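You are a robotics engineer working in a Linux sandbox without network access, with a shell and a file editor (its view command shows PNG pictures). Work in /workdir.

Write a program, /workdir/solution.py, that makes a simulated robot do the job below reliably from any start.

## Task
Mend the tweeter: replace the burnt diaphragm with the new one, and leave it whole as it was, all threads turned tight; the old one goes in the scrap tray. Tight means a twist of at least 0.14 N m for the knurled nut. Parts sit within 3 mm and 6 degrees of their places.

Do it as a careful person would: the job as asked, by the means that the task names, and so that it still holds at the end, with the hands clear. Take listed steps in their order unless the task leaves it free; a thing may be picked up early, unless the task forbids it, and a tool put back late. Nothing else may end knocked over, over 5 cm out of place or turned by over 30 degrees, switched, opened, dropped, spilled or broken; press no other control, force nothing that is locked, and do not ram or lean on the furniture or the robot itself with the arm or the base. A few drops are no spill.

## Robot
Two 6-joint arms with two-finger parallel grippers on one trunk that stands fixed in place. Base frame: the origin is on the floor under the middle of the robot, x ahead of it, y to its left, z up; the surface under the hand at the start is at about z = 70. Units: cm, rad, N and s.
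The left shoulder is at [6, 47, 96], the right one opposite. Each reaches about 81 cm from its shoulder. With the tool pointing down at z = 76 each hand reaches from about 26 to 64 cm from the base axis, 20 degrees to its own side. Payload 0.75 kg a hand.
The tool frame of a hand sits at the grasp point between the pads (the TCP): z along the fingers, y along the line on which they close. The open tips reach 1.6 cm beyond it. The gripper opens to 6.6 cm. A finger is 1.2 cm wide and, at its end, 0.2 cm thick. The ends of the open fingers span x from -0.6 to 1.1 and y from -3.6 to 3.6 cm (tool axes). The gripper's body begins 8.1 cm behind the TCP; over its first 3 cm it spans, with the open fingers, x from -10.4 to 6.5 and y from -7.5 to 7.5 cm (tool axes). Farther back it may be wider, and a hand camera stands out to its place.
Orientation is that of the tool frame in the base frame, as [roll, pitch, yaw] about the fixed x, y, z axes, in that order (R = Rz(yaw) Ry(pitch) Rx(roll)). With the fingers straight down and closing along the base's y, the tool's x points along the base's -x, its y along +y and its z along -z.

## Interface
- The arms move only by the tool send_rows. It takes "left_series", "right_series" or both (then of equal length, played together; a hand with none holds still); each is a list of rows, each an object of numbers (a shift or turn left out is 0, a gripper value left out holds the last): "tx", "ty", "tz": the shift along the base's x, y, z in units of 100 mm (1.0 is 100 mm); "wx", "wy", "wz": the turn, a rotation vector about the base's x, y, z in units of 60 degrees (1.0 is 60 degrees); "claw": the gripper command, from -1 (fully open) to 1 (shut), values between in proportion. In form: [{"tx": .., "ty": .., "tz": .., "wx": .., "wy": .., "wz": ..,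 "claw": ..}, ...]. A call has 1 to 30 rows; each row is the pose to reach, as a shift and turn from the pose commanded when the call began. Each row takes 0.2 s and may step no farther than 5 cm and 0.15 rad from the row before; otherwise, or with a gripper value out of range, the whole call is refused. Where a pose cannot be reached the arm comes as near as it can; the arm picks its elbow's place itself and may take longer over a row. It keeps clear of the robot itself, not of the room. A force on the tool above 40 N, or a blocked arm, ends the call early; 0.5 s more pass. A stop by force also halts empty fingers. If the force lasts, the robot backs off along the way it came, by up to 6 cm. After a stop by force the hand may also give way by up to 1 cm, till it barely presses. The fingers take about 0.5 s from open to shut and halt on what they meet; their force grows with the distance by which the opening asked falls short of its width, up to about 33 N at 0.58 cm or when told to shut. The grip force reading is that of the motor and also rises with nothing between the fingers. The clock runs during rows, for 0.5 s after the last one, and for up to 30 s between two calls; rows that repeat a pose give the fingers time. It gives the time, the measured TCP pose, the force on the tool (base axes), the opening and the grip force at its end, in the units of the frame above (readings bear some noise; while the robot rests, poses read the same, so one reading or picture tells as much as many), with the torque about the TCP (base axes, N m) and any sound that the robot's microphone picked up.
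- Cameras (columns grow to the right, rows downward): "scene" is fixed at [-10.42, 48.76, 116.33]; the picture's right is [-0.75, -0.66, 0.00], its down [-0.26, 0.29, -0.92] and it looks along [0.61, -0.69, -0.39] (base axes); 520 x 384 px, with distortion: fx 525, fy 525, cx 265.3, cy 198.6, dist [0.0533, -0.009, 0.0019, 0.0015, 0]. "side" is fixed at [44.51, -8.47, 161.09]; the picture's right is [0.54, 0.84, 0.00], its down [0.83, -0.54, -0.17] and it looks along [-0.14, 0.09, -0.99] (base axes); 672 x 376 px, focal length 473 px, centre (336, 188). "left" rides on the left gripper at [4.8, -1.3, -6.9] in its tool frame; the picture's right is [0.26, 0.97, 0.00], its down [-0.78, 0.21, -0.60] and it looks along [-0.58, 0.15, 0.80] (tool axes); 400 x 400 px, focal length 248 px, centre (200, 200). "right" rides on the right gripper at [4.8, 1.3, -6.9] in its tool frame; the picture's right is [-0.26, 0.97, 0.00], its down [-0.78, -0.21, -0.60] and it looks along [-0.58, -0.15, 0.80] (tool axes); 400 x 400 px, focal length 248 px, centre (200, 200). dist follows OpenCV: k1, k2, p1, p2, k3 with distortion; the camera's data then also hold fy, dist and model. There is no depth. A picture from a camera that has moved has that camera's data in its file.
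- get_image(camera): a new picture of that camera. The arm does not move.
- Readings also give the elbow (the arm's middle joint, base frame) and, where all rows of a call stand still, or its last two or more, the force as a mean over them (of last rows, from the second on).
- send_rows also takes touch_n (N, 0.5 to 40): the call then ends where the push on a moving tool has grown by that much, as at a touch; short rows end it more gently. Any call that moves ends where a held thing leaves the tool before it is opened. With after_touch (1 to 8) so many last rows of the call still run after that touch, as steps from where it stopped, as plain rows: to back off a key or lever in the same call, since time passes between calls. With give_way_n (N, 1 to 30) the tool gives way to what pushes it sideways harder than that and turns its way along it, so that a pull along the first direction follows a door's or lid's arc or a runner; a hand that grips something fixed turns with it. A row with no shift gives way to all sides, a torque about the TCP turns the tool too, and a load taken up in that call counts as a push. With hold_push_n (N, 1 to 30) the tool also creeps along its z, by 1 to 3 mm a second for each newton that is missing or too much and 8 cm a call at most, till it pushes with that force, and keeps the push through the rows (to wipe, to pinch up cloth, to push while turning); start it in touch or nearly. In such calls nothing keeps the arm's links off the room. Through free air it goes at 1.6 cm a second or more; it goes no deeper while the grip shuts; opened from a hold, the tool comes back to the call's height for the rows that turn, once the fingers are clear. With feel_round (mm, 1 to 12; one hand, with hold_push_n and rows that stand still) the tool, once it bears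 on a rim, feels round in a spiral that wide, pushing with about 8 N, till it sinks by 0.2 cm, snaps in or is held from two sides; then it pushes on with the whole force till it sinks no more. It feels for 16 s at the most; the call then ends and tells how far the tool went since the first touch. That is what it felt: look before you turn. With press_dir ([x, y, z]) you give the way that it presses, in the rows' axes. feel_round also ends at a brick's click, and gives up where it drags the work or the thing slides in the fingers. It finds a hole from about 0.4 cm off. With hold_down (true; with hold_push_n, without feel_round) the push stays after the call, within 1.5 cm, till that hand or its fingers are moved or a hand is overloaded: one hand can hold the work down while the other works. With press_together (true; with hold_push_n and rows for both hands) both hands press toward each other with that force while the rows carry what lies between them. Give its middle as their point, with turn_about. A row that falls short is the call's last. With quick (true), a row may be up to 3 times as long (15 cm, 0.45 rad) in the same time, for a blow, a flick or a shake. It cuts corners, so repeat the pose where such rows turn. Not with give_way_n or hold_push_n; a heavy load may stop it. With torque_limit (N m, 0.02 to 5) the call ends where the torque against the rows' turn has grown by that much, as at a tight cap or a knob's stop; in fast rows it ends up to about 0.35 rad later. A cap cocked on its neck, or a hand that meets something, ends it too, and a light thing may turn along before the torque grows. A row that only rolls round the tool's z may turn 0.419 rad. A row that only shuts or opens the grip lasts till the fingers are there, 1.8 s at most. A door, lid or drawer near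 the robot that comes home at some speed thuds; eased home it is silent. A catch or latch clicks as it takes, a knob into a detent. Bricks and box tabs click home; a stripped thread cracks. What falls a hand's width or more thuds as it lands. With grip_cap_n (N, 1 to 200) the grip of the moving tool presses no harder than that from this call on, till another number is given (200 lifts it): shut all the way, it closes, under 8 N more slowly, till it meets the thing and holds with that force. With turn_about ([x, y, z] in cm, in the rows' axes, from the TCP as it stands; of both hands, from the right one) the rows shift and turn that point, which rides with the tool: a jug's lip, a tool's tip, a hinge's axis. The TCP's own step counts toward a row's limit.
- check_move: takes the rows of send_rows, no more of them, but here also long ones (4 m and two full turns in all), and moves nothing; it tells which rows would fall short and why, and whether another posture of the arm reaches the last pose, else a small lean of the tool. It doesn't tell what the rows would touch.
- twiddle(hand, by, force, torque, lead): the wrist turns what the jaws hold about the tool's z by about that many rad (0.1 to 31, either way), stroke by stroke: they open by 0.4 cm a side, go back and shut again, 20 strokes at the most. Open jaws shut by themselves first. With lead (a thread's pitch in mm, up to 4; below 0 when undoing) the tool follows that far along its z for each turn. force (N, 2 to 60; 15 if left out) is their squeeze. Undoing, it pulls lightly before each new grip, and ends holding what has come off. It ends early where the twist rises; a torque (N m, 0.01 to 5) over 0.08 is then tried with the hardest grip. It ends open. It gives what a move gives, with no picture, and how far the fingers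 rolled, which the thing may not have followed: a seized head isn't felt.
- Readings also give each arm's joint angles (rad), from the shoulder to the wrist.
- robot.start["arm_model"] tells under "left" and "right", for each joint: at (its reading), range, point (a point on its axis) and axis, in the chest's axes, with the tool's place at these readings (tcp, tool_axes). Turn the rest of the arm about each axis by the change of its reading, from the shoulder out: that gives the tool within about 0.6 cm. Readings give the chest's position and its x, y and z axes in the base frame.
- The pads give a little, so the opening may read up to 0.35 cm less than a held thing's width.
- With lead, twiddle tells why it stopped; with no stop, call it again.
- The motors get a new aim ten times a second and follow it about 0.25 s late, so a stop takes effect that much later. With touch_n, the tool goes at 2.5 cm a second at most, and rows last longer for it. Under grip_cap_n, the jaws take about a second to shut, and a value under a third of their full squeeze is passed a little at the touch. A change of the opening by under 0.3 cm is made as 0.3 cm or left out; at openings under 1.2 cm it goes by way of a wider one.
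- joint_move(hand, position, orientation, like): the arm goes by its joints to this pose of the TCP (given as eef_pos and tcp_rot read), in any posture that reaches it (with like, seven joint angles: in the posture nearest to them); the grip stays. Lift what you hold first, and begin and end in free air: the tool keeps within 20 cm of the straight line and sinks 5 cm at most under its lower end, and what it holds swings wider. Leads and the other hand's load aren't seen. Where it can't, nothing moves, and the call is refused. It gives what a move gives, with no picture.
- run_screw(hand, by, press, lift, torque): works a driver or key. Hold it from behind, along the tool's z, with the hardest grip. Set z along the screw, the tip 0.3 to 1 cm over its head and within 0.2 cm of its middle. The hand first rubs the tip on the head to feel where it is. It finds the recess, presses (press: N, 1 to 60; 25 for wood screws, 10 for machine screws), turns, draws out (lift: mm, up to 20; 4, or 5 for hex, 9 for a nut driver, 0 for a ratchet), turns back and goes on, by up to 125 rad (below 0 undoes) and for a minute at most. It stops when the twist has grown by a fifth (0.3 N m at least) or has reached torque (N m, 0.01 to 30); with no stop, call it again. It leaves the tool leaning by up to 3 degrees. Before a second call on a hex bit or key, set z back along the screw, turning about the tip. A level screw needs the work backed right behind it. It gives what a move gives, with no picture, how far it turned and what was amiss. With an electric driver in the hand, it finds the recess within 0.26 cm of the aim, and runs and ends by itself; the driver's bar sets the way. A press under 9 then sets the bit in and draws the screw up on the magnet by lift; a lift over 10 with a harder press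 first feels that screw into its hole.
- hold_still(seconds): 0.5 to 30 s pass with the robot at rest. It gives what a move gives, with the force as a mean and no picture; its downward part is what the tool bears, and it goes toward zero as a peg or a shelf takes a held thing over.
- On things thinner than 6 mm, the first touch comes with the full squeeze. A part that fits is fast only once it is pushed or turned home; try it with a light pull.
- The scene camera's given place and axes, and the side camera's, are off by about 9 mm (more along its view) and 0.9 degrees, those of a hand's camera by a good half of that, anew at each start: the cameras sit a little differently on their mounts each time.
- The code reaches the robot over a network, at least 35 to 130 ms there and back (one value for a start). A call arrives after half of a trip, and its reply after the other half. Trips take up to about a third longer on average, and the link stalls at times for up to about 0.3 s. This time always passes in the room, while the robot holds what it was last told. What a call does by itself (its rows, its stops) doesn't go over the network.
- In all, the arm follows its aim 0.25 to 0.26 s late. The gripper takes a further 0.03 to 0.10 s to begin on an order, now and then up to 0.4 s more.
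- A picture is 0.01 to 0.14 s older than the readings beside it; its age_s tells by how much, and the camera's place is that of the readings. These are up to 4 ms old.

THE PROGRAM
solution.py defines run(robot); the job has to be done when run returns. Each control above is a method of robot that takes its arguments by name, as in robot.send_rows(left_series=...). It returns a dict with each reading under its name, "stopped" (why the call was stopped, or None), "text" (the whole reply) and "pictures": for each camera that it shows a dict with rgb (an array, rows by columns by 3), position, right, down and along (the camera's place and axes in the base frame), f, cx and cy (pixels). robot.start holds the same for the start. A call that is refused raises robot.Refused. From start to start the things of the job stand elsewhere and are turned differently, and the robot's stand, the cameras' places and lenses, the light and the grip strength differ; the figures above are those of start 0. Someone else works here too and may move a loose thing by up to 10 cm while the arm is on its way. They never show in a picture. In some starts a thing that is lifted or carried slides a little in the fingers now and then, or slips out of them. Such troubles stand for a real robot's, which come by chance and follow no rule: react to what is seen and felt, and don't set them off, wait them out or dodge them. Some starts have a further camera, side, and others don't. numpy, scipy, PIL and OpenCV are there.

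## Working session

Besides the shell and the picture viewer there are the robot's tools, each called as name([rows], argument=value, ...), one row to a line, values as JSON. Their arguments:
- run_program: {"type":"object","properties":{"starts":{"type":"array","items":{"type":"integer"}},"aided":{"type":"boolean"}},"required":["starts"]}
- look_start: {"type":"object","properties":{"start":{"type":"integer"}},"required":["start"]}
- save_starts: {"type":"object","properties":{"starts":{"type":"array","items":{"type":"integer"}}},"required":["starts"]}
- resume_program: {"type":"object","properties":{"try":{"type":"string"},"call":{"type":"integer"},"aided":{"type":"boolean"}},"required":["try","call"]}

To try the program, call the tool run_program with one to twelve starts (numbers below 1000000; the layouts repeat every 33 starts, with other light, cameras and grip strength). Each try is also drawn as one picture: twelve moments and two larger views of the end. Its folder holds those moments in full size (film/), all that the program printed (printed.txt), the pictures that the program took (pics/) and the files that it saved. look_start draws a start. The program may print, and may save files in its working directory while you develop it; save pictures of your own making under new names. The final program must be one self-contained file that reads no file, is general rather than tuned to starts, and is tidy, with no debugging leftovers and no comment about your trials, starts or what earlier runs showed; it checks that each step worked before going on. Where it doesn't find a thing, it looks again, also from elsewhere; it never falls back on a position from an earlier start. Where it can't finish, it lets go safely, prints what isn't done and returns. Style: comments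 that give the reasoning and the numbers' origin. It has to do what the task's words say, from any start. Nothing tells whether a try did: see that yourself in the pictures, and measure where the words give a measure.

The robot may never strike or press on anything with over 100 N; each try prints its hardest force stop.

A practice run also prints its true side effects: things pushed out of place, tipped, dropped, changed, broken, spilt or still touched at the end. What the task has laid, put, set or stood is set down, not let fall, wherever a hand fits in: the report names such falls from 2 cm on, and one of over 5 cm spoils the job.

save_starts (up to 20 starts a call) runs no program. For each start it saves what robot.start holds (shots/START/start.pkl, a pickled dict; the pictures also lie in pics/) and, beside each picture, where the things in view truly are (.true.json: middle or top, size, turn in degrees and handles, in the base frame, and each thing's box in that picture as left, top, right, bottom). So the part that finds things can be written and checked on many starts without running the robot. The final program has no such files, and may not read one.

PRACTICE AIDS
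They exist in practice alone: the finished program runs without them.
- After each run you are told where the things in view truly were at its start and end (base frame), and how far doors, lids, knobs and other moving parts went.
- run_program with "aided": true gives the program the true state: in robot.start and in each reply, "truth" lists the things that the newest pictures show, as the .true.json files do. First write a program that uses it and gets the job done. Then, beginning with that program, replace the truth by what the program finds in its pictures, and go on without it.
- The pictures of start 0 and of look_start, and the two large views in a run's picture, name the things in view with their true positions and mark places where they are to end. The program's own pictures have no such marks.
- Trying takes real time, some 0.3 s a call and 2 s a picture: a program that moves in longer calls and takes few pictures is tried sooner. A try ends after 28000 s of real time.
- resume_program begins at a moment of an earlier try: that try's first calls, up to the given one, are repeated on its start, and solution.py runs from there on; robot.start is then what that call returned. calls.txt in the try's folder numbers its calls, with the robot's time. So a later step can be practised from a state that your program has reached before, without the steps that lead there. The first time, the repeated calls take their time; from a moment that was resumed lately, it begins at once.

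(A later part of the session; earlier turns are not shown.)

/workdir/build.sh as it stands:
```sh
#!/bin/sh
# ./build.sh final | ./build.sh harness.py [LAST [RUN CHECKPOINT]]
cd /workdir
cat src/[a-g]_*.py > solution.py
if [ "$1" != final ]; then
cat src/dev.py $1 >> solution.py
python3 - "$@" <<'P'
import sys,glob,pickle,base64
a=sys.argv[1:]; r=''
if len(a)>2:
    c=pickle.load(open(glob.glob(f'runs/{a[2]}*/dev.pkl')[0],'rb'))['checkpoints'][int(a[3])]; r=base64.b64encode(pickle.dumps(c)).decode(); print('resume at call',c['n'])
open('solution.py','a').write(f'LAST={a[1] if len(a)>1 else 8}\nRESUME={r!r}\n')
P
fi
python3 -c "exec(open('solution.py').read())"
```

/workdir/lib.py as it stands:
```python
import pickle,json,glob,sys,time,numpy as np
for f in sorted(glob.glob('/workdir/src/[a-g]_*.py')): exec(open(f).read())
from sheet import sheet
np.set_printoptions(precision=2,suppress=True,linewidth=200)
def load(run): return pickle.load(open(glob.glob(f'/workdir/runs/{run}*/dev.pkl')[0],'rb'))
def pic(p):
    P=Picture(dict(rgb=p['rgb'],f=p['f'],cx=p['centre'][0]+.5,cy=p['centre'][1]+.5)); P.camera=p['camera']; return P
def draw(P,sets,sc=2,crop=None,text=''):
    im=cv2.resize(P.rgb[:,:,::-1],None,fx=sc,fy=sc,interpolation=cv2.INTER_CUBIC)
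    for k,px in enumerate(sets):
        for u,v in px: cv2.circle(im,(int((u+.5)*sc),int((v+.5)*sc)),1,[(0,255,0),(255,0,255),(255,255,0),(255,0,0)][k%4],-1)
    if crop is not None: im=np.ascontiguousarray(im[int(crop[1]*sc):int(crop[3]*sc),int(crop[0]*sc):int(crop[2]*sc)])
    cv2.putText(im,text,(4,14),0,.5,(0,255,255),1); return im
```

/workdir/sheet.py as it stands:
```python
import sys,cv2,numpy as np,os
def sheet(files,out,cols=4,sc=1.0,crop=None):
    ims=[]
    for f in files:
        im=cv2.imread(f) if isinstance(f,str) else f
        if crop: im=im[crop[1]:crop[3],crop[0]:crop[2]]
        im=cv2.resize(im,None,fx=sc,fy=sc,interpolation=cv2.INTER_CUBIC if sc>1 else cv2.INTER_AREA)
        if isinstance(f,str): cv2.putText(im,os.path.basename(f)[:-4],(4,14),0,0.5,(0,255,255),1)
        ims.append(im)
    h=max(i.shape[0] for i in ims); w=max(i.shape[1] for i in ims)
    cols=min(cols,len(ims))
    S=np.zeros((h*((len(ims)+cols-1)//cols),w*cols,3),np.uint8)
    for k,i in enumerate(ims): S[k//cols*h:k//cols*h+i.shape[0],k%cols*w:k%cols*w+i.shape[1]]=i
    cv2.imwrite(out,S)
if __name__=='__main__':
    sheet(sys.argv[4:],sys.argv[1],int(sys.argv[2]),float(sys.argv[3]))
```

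```bash
cd /workdir && wc -l src/* x3.py build.sh lib.py && cat src/a_head.py src/b_shapes.py
```

```text
  146 src/a_head.py
  168 src/b_shapes.py
  129 src/c_vision.py
  349 src/d_arm.py
  109 src/dev.py
  159 src/e_room.py
  283 src/f_job.py
   23 x3.py
   15 build.sh
   13 lib.py
 1394 total
import cv2
import numpy as np
from scipy.spatial.transform import Rotation

UP = np.array([0.0, 0.0, 1.0])


class Trouble(Exception):
    """A step that could not be done."""


class Lost(Exception):
    """A thing is not where it was thought to be, in the hand or on the board."""


# ---------------------------------------------------------------- poses (4 x 4, cm)

def turn(vector):
    return Rotation.from_rotvec(vector).as_matrix()


def turn_vector(R):
    return Rotation.from_matrix(R).as_rotvec()


def pose(p=(0, 0, 0), R=None):
    T = np.eye(4)
    T[:3, 3] = p
    if R is not None:
        T[:3, :3] = R
    return T


def flat(x, y, z=0.0, yaw=0.0):
    """The pose of a thing that lies level."""
    return pose((x, y, z), turn(UP * yaw))


def downward(p, yaw):
    """A tool pose with the fingers straight down; at yaw 0 they close along y."""
    return pose(p, turn(UP * yaw) @ np.diag([-1.0, 1.0, -1.0]))


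def inv(T):
    return pose(-T[:3, :3].T @ T[:3, 3], T[:3, :3].T)


def apply(T, points):
    return np.asarray(points, float) @ T[:3, :3].T + T[:3, 3]


def twist(six):
    """A small pose change from its rotation vector and shift."""
    return pose(six[3:], turn(six[:3]))


def untwist(T):
    return np.r_[turn_vector(T[:3, :3]), T[:3, 3]]


def shifted(T, by):
    return pose(by) @ T


def raised(T, by):
    return shifted(T, UP * by)


def turned(T, vector, about):
    return pose(about) @ pose(R=turn(vector)) @ pose(-np.asarray(about, float)) @ T


def between(A, B, share):
    w = turn_vector(B[:3, :3] @ A[:3, :3].T)
    return pose(A[:3, 3] + share * (B[:3, 3] - A[:3, 3]), turn(share * w) @ A[:3, :3])


def yaw_of(T):
    return float(np.arctan2(-T[0, 1], T[1, 1]))


def tilt_of(T):
    return float(np.arccos(np.clip(T[2, 2], -1, 1)))


def wrap(angle, period=2 * np.pi):
    return (angle + period / 2) % period - period / 2


def spread(turns, shifts):
    """A covariance for a pose from its standard deviations (rad, cm)."""
    return np.diag(np.r_[np.broadcast_to(turns, 3), np.broadcast_to(shifts, 3)] ** 2)


class Chain:
    """One arm's kinematics, from the model that the robot gives at the start."""

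    def __init__(self, start, side):
        model = start["arm_model"][side]
        chest = pose(start["chest position"], np.array(start["chest axes"], float).T)
        # One of the seven listed joints is a dummy without an axis.
        self.used = [i for i, a in enumerate(model["axis"]) if np.linalg.norm(a) > 0.5]
        self.zero = np.array(model["at"])[self.used]
        self.limits = np.array(model["range"])[self.used]
        self.points = apply(chest, np.array(model["point"])[self.used])
        axes = np.array(model["axis"])[self.used] @ chest[:3, :3].T
        self.axes = axes / np.linalg.norm(axes, axis=1)[:, None]
        self.crosses = np.array([np.cross(np.eye(3), a) for a in self.axes])
        tool_axes = chest[:3, :3] @ np.array(model["tool_axes"]).T
        self.tool = pose(apply(chest, model["tcp"]), Rotation.from_matrix(tool_axes).as_matrix())
        self.shoulder = self.points[1]
        self.clockwise = float(np.sign(self.axes[-1] @ self.tool[:3, 2]))   # the arms are mirrored
        self.hand = float(np.linalg.norm(self.tool[:3, 3] - self.points[4]))
        self.span = float(np.linalg.norm(self.points[2] - self.points[1])
                          + np.linalg.norm(self.points[4] - self.points[2]))

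    def forward(self, q, jacobian=False):
        T, axes, points = np.eye(4), [], []
        for axis, point, K, angle in zip(self.axes, self.points, self.crosses, q - self.zero):
            axes.append(T[:3, :3] @ axis)
            points.append(apply(T, point))
            R = np.eye(3) + np.sin(angle) * K + (1 - np.cos(angle)) * K @ K
            T = T @ pose(point - R @ point, R)
        T = T @ self.tool
        if not jacobian:
            return T
        axes = np.array(axes)
        return T, np.vstack([axes.T, np.cross(axes, T[:3, 3] - np.array(points)).T])

    def inverse(self, goal, q):
        """The joint angles nearest to q that give this pose, or come as near as can be."""
        q = np.array(q, float)
        weight = np.r_[[self.hand] * 3, 1, 1, 1]
        for _ in range(60):
            T, J = self.forward(q, True)
            error = weight * np.r_[turn_vector(goal[:3, :3] @ T[:3, :3].T), goal[:3, 3] - T[:3, 3]]
            if np.abs(error).max() < 1e-3:
                break
            J = J * weight[:, None]
            step = np.linalg.solve(J.T @ J + 0.05 * np.eye(6), J.T @ error)
            q += step * min(1.0, 0.3 / max(np.abs(step).max(), 1e-9))
            # The last joint turns all but full circle; its callers choose the way round.
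            q[:-1] = np.clip(q[:-1], self.limits[:-1, 0], self.limits[:-1, 1])
        return q


# ---------------------------------------------------------------- the shapes of things
# Sizes are in cm and were measured by fitting these outlines to close pictures from many
# sides. The room's frame here is the tweeter's: the origin lies on the board under the
# magnet's axis, x points away from the robot, and the studs stand on the y axis.

PLATE_HALF, PLATE_FOOT, PLATE_TOP = 4.5, 0.2, 0.59
MAGNET_RADIUS, STEEL_RADIUS, STEEL_TOP = 4.1, 3.95, 3.2
STUD_Y, STUD_TOP, STUD_RADIUS = 3.0, 6.9, 0.2
PART_HALF, PART_CORNER = (2.4, 4.0), 1.8     # the outline of cover and diaphragms
FLANGE, COVER_HEIGHT = 0.9, 1.53
LABEL_HALF = (0.8, 1.5)
HOLE_RADIUS = 0.3
NUT_RADIUS, NUT_FACE, NUT_HEIGHT, NUT_COLLAR = 1.1, 1.08, 1.4, 0.45
TRAY_HALF, TRAY_CORNER, TRAY_HEIGHT, TRAY_FLOOR = (5.25, 6.25), 1.0, 2.8, 0.4
CLEAT_HALF, CLEAT_TOP = 5.55, 0.9
BOARD_FRONT, BOARD_SIDE, BOARD_HEIGHT = -12.5, 22.5, 1.2
LEAFLET_FOOT, LEAFLET_LEAN = 7.85, 0.53      # it stands behind the tweeter and leans back
TIP = 1.7                                    # how far the fingertips reach beyond the TCP

# Which way the colour changes from inside an edge to outside it, as weights of R, G, B.
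BRIGHTER, DARKER, ANY = (1, 1, 1), (-1, -1, -1), (0, 0, 0)
LESS_YELLOW, LESS_BLUE = (-0.5, -0.5, 1), (0, 0, -1)


def circle(radius, count, centre=(0, 0)):
    """Points on a circle and their outward normals."""
    angles = np.arange(count) * 2 * np.pi / count
    normals = np.c_[np.cos(angles), np.sin(angles)]
    return normals * radius + centre, normals


def rounded(half, corner, step):
    """Points on a rounded rectangle and their outward normals."""
    inner = np.array(half) - corner
    points, normals = [], []
    for axis in (0, 1):
        count = max(1, round(2 * inner[1 - axis] / step))
        for along in ((np.arange(count) + 0.5) / count * 2 - 1) * inner[1 - axis]:
            for sign in (1, -1):
                normal = np.eye(2)[axis] * sign
                points.append(normal * half[axis] + np.eye(2)[1 - axis] * along)
                normals.append(normal)
    count = 4 * round(corner * np.pi / 2 / step)
    for angle in (np.arange(count) + 0.5) * 2 * np.pi / max(count, 1):
        normal = np.array([np.cos(angle), np.sin(angle)])
        points.append(np.sign(normal) * inner + corner * normal)
        normals.append(normal)
    return np.array(points), np.array(normals)


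def lifted(points, z):
    return np.c_[points, np.broadcast_to(z, len(points))]


def prism(points, bottom, top):
    return np.r_[lifted(points, bottom), lifted(points, top)]


def edges(outline, z, change, keep=slice(None)):
    """A table of edge points: place, tangent, outward direction and colour change."""
    points, normals = outline
    normals = lifted(normals, 0.0)
    table = np.c_[lifted(points, z), np.cross(UP, normals), normals,
                  np.broadcast_to(change, (len(points), 3))]
    return table[keep]


def facing(outline, eye):
    """Where an upright wall shows its face to the eye, so that its foot is the outline."""
    points, normals = outline
    return ((eye[:2] - points) * normals).sum(axis=1) > 0


def clear_of(table, eye, radius, top):
    """The edge points that an upright cylinder round the origin doesn't hide."""
    points = table[:, :3]
    rise = np.clip((top - points[:, 2]) / (eye[2] - points[:, 2]), 0, 1)
    ray = (eye - points)[:, :2]
    share = np.clip(-(points[:, :2] * ray).sum(axis=1) / (ray * ray).sum(axis=1), 0, rise)
    return table[np.linalg.norm(points[:, :2] + share[:, None] * ray, axis=1) > radius]


PLATE_OUTLINE = rounded((PLATE_HALF, PLATE_HALF), 0.25, 0.25)
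# Cleats, 5 cm long, hide the middle of each side.
PLATE_CORNERS = tuple(part[np.abs(PLATE_OUTLINE[0]).min(axis=1) > 2.8] for part in PLATE_OUTLINE)
STEEL_OUTLINE = circle(STEEL_RADIUS, 72)
PART_OUTLINE = rounded(PART_HALF, PART_CORNER, 0.35)
LABEL_OUTLINE = rounded(LABEL_HALF, 0.1, 0.25)
NUT_OUTLINE = circle(NUT_FACE, 36)
TRAY_OUTLINE = rounded(TRAY_HALF, TRAY_CORNER, 0.5)


def magnet_edges(eye):
    """The corners of the black plate against the wood, and the rim of the steel top."""
    return np.r_[clear_of(edges(PLATE_CORNERS, np.where(facing(PLATE_CORNERS, eye), PLATE_FOOT, PLATE_TOP), BRIGHTER),
                          eye, MAGNET_RADIUS + 0.15, STEEL_TOP),
                 edges(STEEL_OUTLINE, STEEL_TOP, LESS_BLUE)]


def cover_edges(eye):
    foot = facing(PART_OUTLINE, eye)
    return np.r_[edges(PART_OUTLINE, COVER_HEIGHT, ANY, ~foot),
                 edges(LABEL_OUTLINE, COVER_HEIGHT, DARKER)]


def diaphragm_edges(eye):
    holes = [edges(circle(HOLE_RADIUS, 10, (0, y)), FLANGE, ANY) for y in (-STUD_Y, STUD_Y)]
    return np.vstack([edges(PART_OUTLINE, FLANGE, ANY)] + holes)


def nut_edges(eye):
    wall = circle(NUT_RADIUS, 36)
    return np.r_[edges(NUT_OUTLINE, NUT_HEIGHT, ANY), edges(wall, NUT_COLLAR, ANY, facing(wall, eye))]


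def tray_edges(eye):
    return edges(TRAY_OUTLINE, np.where(facing(TRAY_OUTLINE, eye), 0.0, TRAY_HEIGHT), LESS_YELLOW)


def finger_corners(width, sign):
    """In the tool's frame: the tip's outer front, inner front and inner back corners, then a
    point up the outer front edge and one up the inner back edge."""
    corners = np.array([[0.835, 0.225, 1.718], [0.835, -0.006, 1.718], [-0.137, -0.006, 1.718],
                        [1.603, 1.791, -2.0], [-1.824, 0.459, -3.0]])
    corners[:, 1] = sign * (corners[:, 1] + width / 2)
    return corners


def finger_edges(width):
    """The three straight edges that outline each finger near its tip."""
    rows = []
    for sign in (1, -1):
        corners = finger_corners(width, sign)
        middle = corners[[0, 2, 3, 4]].mean(axis=0)
        for a, b, count, first, last in ((0, 3, 14, 0.06, 0.9), (1, 2, 6, 0.15, 0.85),
                                         (2, 4, 16, 0.05, 0.95)):
            along = corners[b] - corners[a]
            for share in np.linspace(first, last, count):
                point = corners[a] + share * along
                rows.append(np.r_[point, along, point - middle, BRIGHTER])
    return np.array(rows)


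def finger_solids(width):
    """Convex pieces that hold the fingers as far up as a hand's camera sees them."""
    solids = []
    for sign in (1, -1):
        corners = finger_corners(width, sign)
        upper = np.array([[1.7, 0.4, -2.0], [2.0, 0.6, -4.0], [2.0, 2.7, -4.0],
                          [-2.4, 0.6, -4.6], [-2.4, 2.9, -4.6]])
        shoulder = np.array([[x, y, z] for x, z in ((2.0, -3.0), (3.0, -4.2), (2.8, -6.0), (0.0, -6.0))
                             for y in (0.5, 3.2)])
        for extra in (upper, shoulder):
            extra[:, 1] = sign * (extra[:, 1] + width / 2)
        solids += [np.r_[corners, upper], shoulder]
    return solids



def hand_points(width):
    """Points on the outside of the fingers, the camera and the body, in the tool's frame."""
    fingers = [(x, side * (width / 2 + 0.3 + 0.45 * up), TIP - up)
               for up in (0, 0.8, 1.6, 3.0, 4.7) for side in (1, -1)
               for x in (-0.6 - 0.3 * up, 0.25, 1.1 + 0.2 * up)]
    camera = [(7.5, y, -5.5) for y in (-3.5, 3.5)]
    body = [(x, y, -8.1) for x in (-10.4, 6.5) for y in (-7.5, 7.5)]
    return np.array(fingers + camera + body)
```

```bash
cd /workdir && cat src/c_vision.py
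```

```text
# ---------------------------------------------------------------- fitting shapes to pictures

GAMMA = 2.2


class Picture:
    """A hand camera's picture, with the means to fit edge models to it."""

    def __init__(self, data):
        self.rgb = np.asarray(data["rgb"])
        self.smooth = cv2.GaussianBlur(self.rgb.astype(np.float32), (0, 0), 0.6)
        # A lens blurs light, not levels: only in linear light does an edge stay in its place.
        self.light = cv2.GaussianBlur((self.rgb.astype(np.float32) / 255) ** GAMMA, (0, 0), 0.6)
        self.size = np.array(self.rgb.shape[1::-1])
        self.f = float(data["f"])
        self.centre = np.array([data["cx"], data["cy"]]) - 0.5   # as an index of pixels
        self.camera = None                                        # its pose in the room

    def project(self, points):
        """Pixels of points that are given in the camera's frame."""
        return self.centre + self.f * points[..., :2] / np.maximum(points[..., 2:], 0.3)

    def mask(self, solids):
        """Where these convex solids (camera frame) lie in the picture, with a margin."""
        mask = np.zeros(self.rgb.shape[:2], np.uint8)
        for solid in solids:
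            if solid[:, 2].max() > 0.3:
                hull = cv2.convexHull(np.clip(self.project(solid), -3000, 3000).astype(np.int32))
                cv2.fillConvexPoly(mask, hull, 1)
        return cv2.dilate(mask, np.ones((5, 5), np.uint8)) > 0

    def shows(self, pixels, hidden):
        inside = ((pixels > 3) & (pixels < self.size - 4)).all(axis=-1)
        at = np.clip(np.round(pixels), 0, self.size - 1).astype(int)
        return inside if hidden is None else inside & ~hidden[at[..., 1], at[..., 0]]

    def trace(self, model, T, hidden):
        """The visible edge points of a thing at T (camera frame): pixels, outward normals,
        colour changes and how each moves along its normal with a twist of the thing."""
        table = model(inv(T)[:3, 3])
        points = apply(T, table[:, :3])
        pixels = self.project(points)
        seen = self.shows(pixels, hidden) & (points[:, 2] > 1.0)
        table, points, pixels = table[seen], points[seen], pixels[seen]
        along = self.project(points + 1e-3 * table[:, 3:6] @ T[:3, :3].T) - pixels
        outward = self.project(points + 1e-3 * table[:, 6:9] @ T[:3, :3].T) - pixels
        normals = np.c_[along[:, 1], -along[:, 0]]
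        normals /= np.linalg.norm(normals, axis=1)[:, None] + 1e-12
        normals *= np.where((normals * outward).sum(axis=1) < 0, -1, 1)[:, None]
        slope = np.c_[normals, -(normals * points[:, :2]).sum(axis=1) / points[:, 2]]
        slope = (slope * self.f / points[:, 2:]) @ T[:3, :3]
        return pixels, normals, table[:, 9:], np.c_[np.cross(table[:, :3], slope), slope]

    def nearest_edges(self, pixels, normals, changes, reach):
        """How far along each normal the likeliest edge lies, and whether there is one."""
        steps = np.arange(-reach - 1, reach + 1.01, 0.5)
        across = np.c_[-normals[:, 1], normals[:, 0]]
        light = 0
        for side in (-1, 0, 1):
            at = (pixels + side * across)[:, None] + steps[None, :, None] * normals[:, None]
            light = light + cv2.remap(self.light, at.astype(np.float32), None, cv2.INTER_LINEAR,
                                      borderMode=cv2.BORDER_REPLICATE) / 3
        levels = 255 * light ** (1 / GAMMA)
        change = (levels[:, 2:] - levels[:, :-2])[:, 1:-1]
        slope = np.linalg.norm(light[:, 2:] - light[:, :-2], axis=2)
        steps = steps[2:-2]
        peaks = ((slope[:, 1:-1] >= slope[:, :-2]) & (slope[:, 1:-1] > slope[:, 2:])
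                 & ((change * changes[:, None]).sum(axis=2) >= 0))
        strength = np.where(peaks, np.linalg.norm(change, axis=2), 0)
        rows, best = np.arange(len(pixels)), (strength * np.exp(-0.5 * (steps / (0.7 * reach)) ** 2)).argmax(axis=1)
        a, b, c = (slope[rows, best + k] for k in (0, 1, 2))
        offsets = steps[best] + 0.25 * np.clip((a - c) / np.minimum(a - 2 * b + c, -1e-9), -2, 2)
        # The grain of the pictures stays under 5 levels a pixel.
        return offsets, strength[rows, best] > 5

    def fit(self, model, prior, covariance, hidden=None, start=None, reaches=(6, 4, 3, 2, 2)):
        """Fits a thing's pose (camera frame) to the edges, held by what is known already."""
        T = prior if start is None else start
        weight = np.linalg.inv(covariance)
        fit = Fit(T, covariance, 0.0, 0)
        for reach in reaches:
            pixels, normals, changes, J = self.trace(model, T, hidden)
            if len(pixels) < 8:
                return Fit(T, covariance, 0.0, 0)
            offsets, found = self.nearest_edges(pixels, normals, changes, reach)
            known, step, scale = untwist(inv(prior) @ T), np.zeros(6), reach / 4
            for _ in range(5):
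                # Cauchy weights; neighbours err alike, so a point counts as 0.5 px at best.
                w = found / (1 + ((offsets - J @ step) / scale) ** 2) / scale ** 2
                information = J.T @ (J * w[:, None]) + weight
                step = np.linalg.solve(information, J.T @ (w * offsets) - weight @ known)
            T = T @ twist(step)
            good = found & (np.abs(offsets - J @ step) < 0.8)
            fit = Fit(T, np.linalg.inv(information), float(good.mean()), len(good))
        return fit

    def search(self, model, starts, hidden, span):
        """Slides the model's edges over the picture from each start, by up to span pixels,
        and gives the pose that meets most edges."""
        blurred = cv2.GaussianBlur(self.smooth, (0, 0), 1.5)
        gx, gy = (cv2.Sobel(blurred, -1, *order) / 8 for order in ((1, 0), (0, 1)))
        if hidden is not None:
            gx[hidden], gy[hidden] = 0, 0
        grid = np.arange(-span, span + 1, 2)
        shifts = np.stack(np.meshgrid(grid, grid), axis=-1).reshape(-1, 1, 2)
        best = (-np.inf, starts[0], np.zeros(2))
        for T in starts:
            pixels, normals, changes, _ = self.trace(model, T, None)
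            if len(pixels) < 8:
                continue
            at = (pixels[None] + shifts).astype(np.float32)
            slope = (cv2.remap(gx, at, None, cv2.INTER_NEAREST) * normals[:, :1]
                     + cv2.remap(gy, at, None, cv2.INTER_NEAREST) * normals[:, 1:])
            signed = np.einsum("spc,pc->sp", slope, changes)
            meets = np.where(changes.any(axis=1), signed, np.abs(slope).sum(axis=2) - 3)
            score = np.clip(meets, -12, 12).mean(axis=1)
            if score.max() > best[0]:
                best = (score.max(), T, shifts[score.argmax(), 0])
        _, T, shift = best
        return shifted(T, np.r_[shift * T[2, 3] / self.f, 0])


class Fit:
    """A fitted pose, its covariance, and the share and number of edge points behind it."""

    def __init__(self, T, covariance, share, count):
        self.pose, self.covariance, self.share, self.count = T, covariance, share, count
```

```bash
cd /workdir && cat src/d_arm.py
```

```text
# ---------------------------------------------------------------- an arm

FULL_WIDTH = 6.6
LEAST_SLACK = 0.7      # cm short of full stretch, which leaves the elbow bent by 0.3 rad
SHOULDER, WRIST, ROLL = 1, [3, 4, 5], 5


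def claw_for(width):
    return float(np.clip(1 - 2 * width / FULL_WIDTH, -1, 1))


class Arm:
    """One arm, moved by the true pose of its tool in the room.

    The readings are off by a steady error in each joint. Those errors, the robot's place
    in the room and the camera's seat on its mount are the state of a Kalman filter that
    each picture of the magnet improves. Friction leaves each joint a dead band; it is fed
    forward, and what is left is learned from the readings.
    """

    def __init__(self, robot, side):
        self.robot, self.side = robot, side
        self.sign = 1 if side == "left" else -1
        self.chain = Chain(robot.start, side)
        self.read(robot.start)
        self.command = self.chain.forward(self.q)
        self.aim = self.q.copy()
        # Joint errors, base shift and yaw, twist of the camera, lean of the arm's mount.
        self.state = np.zeros(18)
        self.covariance = np.diag(np.r_[[0.035] * 6, 1.5, 1.5, 1.0, 0.06, [0.007] * 3, [0.4] * 3, 0.01, 0.01] ** 2)
        self.last_seen = self.q.copy()
        self.learned = np.zeros((2, 6))
        s = -self.sign
        axes = np.array([[-0.256 * s, 0.967, 0], [-0.778, -0.207 * s, -0.597], [-0.578, -0.153 * s, 0.802]])
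        self.nominal_mount = pose((4.8, 1.3 * s, -6.9), Rotation.from_matrix(axes.T).as_matrix())

    # ---- where the tool is

    def read(self, reply):
        self.reply = reply
        seen = pose(reply[self.side + "_eef_pos"],
                    Rotation.from_euler("xyz", reply[self.side + "_tcp_rot"]).as_matrix())
        # The pose is read more finely than the joints, which come in steps of 1.8 mrad.
        self.q = self.chain.inverse(seen, np.array(reply[self.side + "_joint angles"])[self.chain.used])
        self.width = float(reply[self.side + "_gripper_width"])

    def base(self, state=None):
        state = self.state if state is None else state
        return flat(*state[6:10]) @ turned(np.eye(4), (*state[16:], 0), self.chain.shoulder)

    def origin(self):
        """Where the robot stands in the room."""
        return self.state[6:9]

    def mount(self, state=None):
        state = self.state if state is None else state
        return twist(state[10:16]) @ self.nominal_mount

    def tool(self, state=None):
        state = self.state if state is None else state
        return self.base(state) @ self.chain.forward(self.q + state[:6])

    def camera(self, state=None):
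        return self.tool(state) @ self.mount(state)

    def joints_for(self, T, near=None):
        near = self.q if near is None else near
        return self.chain.inverse(inv(self.base()) @ T, near + self.state[:6]) - self.state[:6]

    def slack(self, T):
        """How much farther the wrist could stretch at a pose, or at each of many."""
        wrist = T[..., :3, 3] - self.chain.hand * T[..., :3, 2]
        return self.chain.span - np.linalg.norm(wrist - apply(self.base(), self.chain.shoulder), axis=-1)

    def roll_for(self, T):
        """How far the wrist is rolled, clockwise, at upright poses: it makes up the difference
        between the arm's heading and the tool's."""
        out = T[..., :2, 3] - apply(self.base(), self.chain.shoulder)[:2]
        return wrap(np.arctan2(out[..., 1], out[..., 0]) - np.arctan2(-T[..., 0, 1], T[..., 1, 1]))

    def within_reach(self, T, pivot=None):
        """Leans a pose, about its fingertips or a pivot, till the elbow stays a little bent."""
        pivot = apply(T, (0, 0, TIP)) if pivot is None else pivot
        axis = np.cross(pivot - apply(self.base(), self.chain.shoulder), UP)
        for _ in range(200):
            if self.slack(T) > LEAST_SLACK:
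                break
            T = turned(T, 0.003 * axis / np.linalg.norm(axis), pivot)
        return T

    def jacobian(self, point):
        """How the joints turn the tool and shift one of its points, in the room."""
        T, J = self.chain.forward(self.q + self.state[:6], True)
        J[3:] += np.cross(J[:3].T, T[:3, :3] @ point).T
        R = self.base()[:3, :3]
        return np.vstack([R @ J[:3], R @ J[3:]])

    # ---- seeing

    def picture(self):
        picture = Picture(self.robot.get_image(camera=self.side)["pictures"][self.side])
        picture.camera = self.camera()
        return picture

    def own_solids(self):
        return [apply(inv(self.mount()), solid) for solid in finger_solids(self.width)]

    def absorb(self, predict, fit_with, noise):
        """One step of the filter. predict gives a thing's pose in the camera's frame from a
        state; fit_with fits it to the picture from that pose and its covariance."""
        prior = predict(self.state)
        H = np.array([untwist(inv(prior) @ predict(self.state + 1e-5 * e)) / 1e-5 for e in np.eye(len(self.state))]).T
        S = H @ self.covariance @ H.T + noise
        fit = fit_with(prior, S)
        if fit is not None:
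            gain = self.covariance @ H.T @ np.linalg.inv(S)
            self.state = self.state + gain @ untwist(inv(prior) @ fit.pose)
            self.covariance = self.covariance - gain @ (S - fit.covariance) @ gain.T
        return fit

    def see_fingers(self, picture):
        """Finds the camera's seat from the outlines of the fingers."""
        table = finger_edges(self.width)

        def fit_with(prior, S):
            fits = [picture.fit(lambda eye: table, prior, S, start=start, reaches=reaches)
                    for start, reaches in (
                        (None, (4, 3, 2, 2)), (None, (25, 18, 12, 8, 5, 3, 2, 2)),
                        (picture.search(lambda eye: table, [prior], None, 30), (12, 8, 5, 3, 2, 2)))]
            best = max(fits, key=lambda fit: fit.share)
            return best if best.share > 0.7 else None

        return self.absorb(lambda state: inv(self.mount(state)), fit_with, spread(2e-4, 0.003))

    def doubt_magnet(self):
        """Work on the tweeter may shift it by 1 mm and turn it by a degree between its cleats."""
        swing = 0.015 * np.array([-self.state[7], self.state[6], 0, 1])
        self.covariance[6:10, 6:10] += np.outer(swing, swing) + np.diag([0.08, 0.08, 0, 0]) ** 2

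    def see_magnet(self, picture, solids):
        """Corrects the arm's place from the magnet's edges; solids (room) may hide them."""
        # The links sag a little differently in each posture.
        moved = min(np.abs(self.q - self.last_seen)[:5].max(), 0.5)
        self.covariance[:6, :6] += np.eye(6) * (0.0003 + 0.004 * moved) ** 2

        def hidden_at(T):
            return picture.mask(self.own_solids() + [apply(T, solid) for solid in solids])

        def fit_with(prior, S):
            J = picture.trace(magnet_edges, prior, None)[3]
            if len(J) < 20:
                return None
            doubt = float(np.sqrt(np.einsum("pi,ij,pj->p", J, S, J).max()))
            start = prior
            if doubt > 2.5:
                starts = [prior @ flat(0, 0, z, yaw) for z in (0, -0.8, 0.8, -1.6, 1.6)
                          for yaw in (0, -0.04, 0.04, -0.08, 0.08)][:25 if doubt > 6 else 1]
                start = picture.search(magnet_edges, starts, picture.mask(self.own_solids()),
                                       2 * int(min(1.5 * doubt, 25)))
                start = picture.fit(magnet_edges, prior, S, hidden_at(start), start, (8, 6, 4)).pose
            fit = picture.fit(magnet_edges, prior, S, hidden_at(start), start, (4, 3, 2, 2))
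            return fit if fit.share > 0.75 and fit.count >= 20 else None

        # The read pose itself scatters by about 0.25 mm and 0.5 mrad.
        fit = self.absorb(lambda state: inv(self.camera(state)), fit_with, spread(5e-4, 0.025))
        if fit is not None:
            self.last_seen = self.q.copy()
            picture.camera = inv(fit.pose)
        return fit

    # ---- moving

    def band(self, q):
        """By how much each joint's command must lead it to turn it backward and forward.
        Measured with test moves; the shoulder's grows with the weight that it carries."""
        reach = np.linalg.norm((self.chain.forward(q)[:3, 3] - self.chain.shoulder)[:2])
        middle = np.array([0.5, -0.55 * reach, -4, 1, -1, 0])
        half = np.array([2.5, 9 + 0.245 * reach, 8, 3, 4, 3])
        return np.array([middle - half, middle + half]) / 1000 + self.learned

    def play(self, aims, claw=None, **options):
        """Sends joint aims as rows, adding rows where a step would be too long."""
        poses, last = [], self.command
        for aim in aims:
            T = self.chain.forward(aim)
            step = untwist(inv(last) @ T)
            count = max(1, int(np.ceil(max(np.linalg.norm(step[:3]) / 0.145, np.linalg.norm(step[3:]) / 4.8))))
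            poses += [between(last, T, k / count) for k in range(1, count + 1)]
            last = T
        for first in range(0, len(poses), 30):
            rows = []
            for T in poses[first:first + 30]:
                shift = (T[:3, 3] - self.command[:3, 3]) / 10
                spin = turn_vector(T[:3, :3] @ self.command[:3, :3].T) / (np.pi / 3)
                row = dict(zip(("tx", "ty", "tz", "wx", "wy", "wz"), map(float, np.r_[shift, spin])))
                if claw is not None:
                    row["claw"] = float(claw)
                rows.append(row)
            self.read(self.robot.send_rows(**{self.side + "_series": rows}, **options))
            self.command = T
            if self.reply["stopped"]:
                self.guess_command()
                return False
        self.aim = np.array(aims[-1])
        return True

    def roll(self, *steps, pace=0.41, **options):
        """Works the wrist's roll and the jaws alone. Each step is an angle to roll to
        (clockwise from above, by pace a row) and an opening that the jaws take first."""
        rows, first = [], self.chain.clockwise * self.aim[ROLL]
        angle = first
        for goal, width in steps:
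            for at in np.linspace(angle, goal, int(np.ceil(abs(goal - angle) / pace)) + 1):
                spin = self.command[:3, 2] * (at - first) / (np.pi / 3)
                rows.append(dict(zip(("wx", "wy", "wz", "claw"), map(float, np.r_[spin, claw_for(width)]))))
            angle = goal
        self.read(self.robot.send_rows(**{self.side + "_series": rows}, **options))
        self.command = self.command @ pose(R=turn(UP * (angle - first)))
        self.aim[ROLL] = self.chain.clockwise * angle
        return not self.reply["stopped"]

    def rolled(self):
        return self.chain.clockwise * self.q[ROLL]

    def guess_command(self):
        self.aim = self.q + self.band(self.q).mean(axis=0)
        self.command = self.chain.forward(self.aim)

    def reset_command(self, T):
        """Goes to a pose of the base frame by joint_move, which leaves the command known."""
        like = np.zeros(7)
        self.aim = self.chain.inverse(T, self.q)
        like[self.chain.used] = self.aim
        self.read(self.robot.joint_move(hand=self.side, position=T[:3, 3].tolist(), like=like.tolist(),
                                        orientation=Rotation.from_matrix(T[:3, :3]).as_euler("xyz").tolist()))
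        self.command = T

    def follow(self, path, claw=None, free=True):
        """Leads the joints along a path, each from the side of its band that it goes to."""
        before = self.q.copy()
        points = np.array([before] + list(path))
        way, aims = np.zeros(6), []
        for k in range(1, len(points)):
            # A joint turns round only for more than its stick-slip of some 2 mrad.
            ahead = points[min(k + 2, len(points) - 1)] - points[k - 1]
            way = np.where(np.abs(ahead) > 0.002, np.sign(ahead), way)
            band = self.band(points[k])
            aims.append(points[k] + band.mean(axis=0) + way * (band[1] - band[0]) / 2)
        if not self.play(aims + aims[-1:], claw):
            return False
        if free:
            for j in np.flatnonzero(way):
                miss = points[-1, j] - self.q[j]
                if way[j] * (self.q[j] - before[j]) > 0.003 or way[j] * miss > 0.003:
                    self.learned[int(way[j] > 0), j] += 0.5 * np.clip(miss, -0.015, 0.015)
                    self.learned[int(way[j] < 0), j] += 0.2 * np.clip(miss, -0.015, 0.015)
        return True

    def route(self, goals, speed):
        """Joint angles along straight lines through these poses, by speed cm a row."""
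        path, start, q = [], self.tool(), self.q
        for goal in map(self.within_reach, goals):
            end = q
            for share in (0.5, 1):
                end = self.joints_for(between(start, goal, share), end)
            detour = np.eye(6)[ROLL] * (wrap(end[ROLL]) - end[ROLL])
            count = int(np.ceil(max(np.linalg.norm(goal[:3, 3] - start[:3, 3]) / speed,
                                    np.abs(end + detour - q).max() / 0.13, 1)))
            for share in np.arange(1, count + 1) / count:
                q = self.joints_for(self.within_reach(between(start, goal, share)), q)
                path.append(q + share * detour)
            # A repeated row keeps the lagging arm from cutting the corner.
            path.append(path[-1])
            start, q = goal, path[-1]
        return path[:-1]

    def sweep(self, start, goal):
        """Poses, about 1 cm or 0.15 rad apart, that the tool passes between two."""
        rolls = self.roll_for(np.array([start, goal]))
        detour = rolls[1] - rolls[0] - wrap(rolls[1] - rolls[0])
        count = int(max(np.linalg.norm((goal - start)[:3, 3]), abs(rolls[1] - rolls[0]) / 0.15)) + 2
        return [between(start, goal, share) @ flat(0, 0, 0, share * detour) for share in np.linspace(0, 1, count)]

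    def move(self, *goals, speed=2.5, claw=None, free=True):
        return self.follow(self.route(goals, speed), claw, free)

    def nudge(self, change):
        """Turns joints by a few mrad. A short kick breaks the static friction; after it each
        command rests in the middle of its band, where the joint doesn't creep."""
        band = self.band(self.q)
        half = (band[1] - band[0]) / 2
        rest = self.q + change + band.mean(axis=0)
        self.play([rest + np.sign(change) * (half + 0.006), rest + np.sign(change) * half * 0.6])

    def miss(self, goal, point, landing):
        """The turn and shift that a point of the tool lacks. With a landing height it is
        judged where the shoulder alone would bring it down to that height."""
        T = self.tool()
        at, wanted = apply(T, point), apply(goal, point)
        if landing is not None:
            arc = self.jacobian(point)[3:, SHOULDER]
            at[:2] += arc[:2] / arc[2] * (landing - at[2])
        return np.r_[turn_vector(goal[:3, :3] @ T[:3, :3].T), wanted - at]

    def settle(self, goal, point=(0, 0, TIP), side=0.07, height=0.15, yaw=0.03, landing=None, tries=16):
        """Brings a point of the tool to its place at goal, within these bounds. The whole arm
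        comes to some mm; the wrist, whose friction is least, does the rest."""
        point = np.array(point, float)
        goal = self.within_reach(goal, apply(goal, point))
        for _ in range(tries):
            miss = self.miss(goal, point, landing)
            off = np.linalg.norm(miss[3:5])
            if abs(miss[5]) > height or np.linalg.norm(miss[:2]) > 0.03 or off > 0.45:
                aside = self.miss(goal, point, None)[3:] - miss[3:]
                self.move(shifted(goal, -aside), speed=0.8)
            elif off > side or abs(miss[2]) > yaw:
                J = self.jacobian(point)[[2, 3, 4]][:, WRIST]
                change = np.zeros(6)
                change[WRIST] = np.linalg.solve(J, miss[[2, 3, 4]])
                least = np.array([0.6 * side / self.chain.hand] * 2 + [0.6 * yaw])
                change[WRIST] *= np.abs(change[WRIST]) > least
                self.nudge(change)
            else:
                return True
        return False

    def sink(self, depth, point=(0, 0, TIP)):
        """Lowers the tool by the shoulder alone, along an arc that miss() foresees."""
        band = self.band(self.q)
        change = -depth / self.jacobian(np.array(point, float))[5, SHOULDER]
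        first = self.q + band.mean(axis=0)
        first[SHOULDER] = self.q[SHOULDER] + band[1, SHOULDER]
        count = max(2, int(depth / 0.2))
        self.play([first + np.eye(6)[SHOULDER] * change * min(k / count, 1) for k in range(count + 2)])

    def rest(self, width=None):
        """Takes all push off the joints, so that the arm stays where it is; may set the opening."""
        rest = self.q + self.band(self.q).mean(axis=0)
        self.play([rest] * (1 if width is None else 3), None if width is None else claw_for(width))

    def land(self, goal):
        """Lowers what is held till it bears: the soft arm then stays above its aim, and
        pushes with some 15 N for each cm."""
        for depth in (0.25, 0.5, 0.75):
            self.move(raised(goal, -depth), speed=0.3, free=False)
            if self.tool()[2, 3] > goal[2, 3] - depth + 0.22:
                return
```

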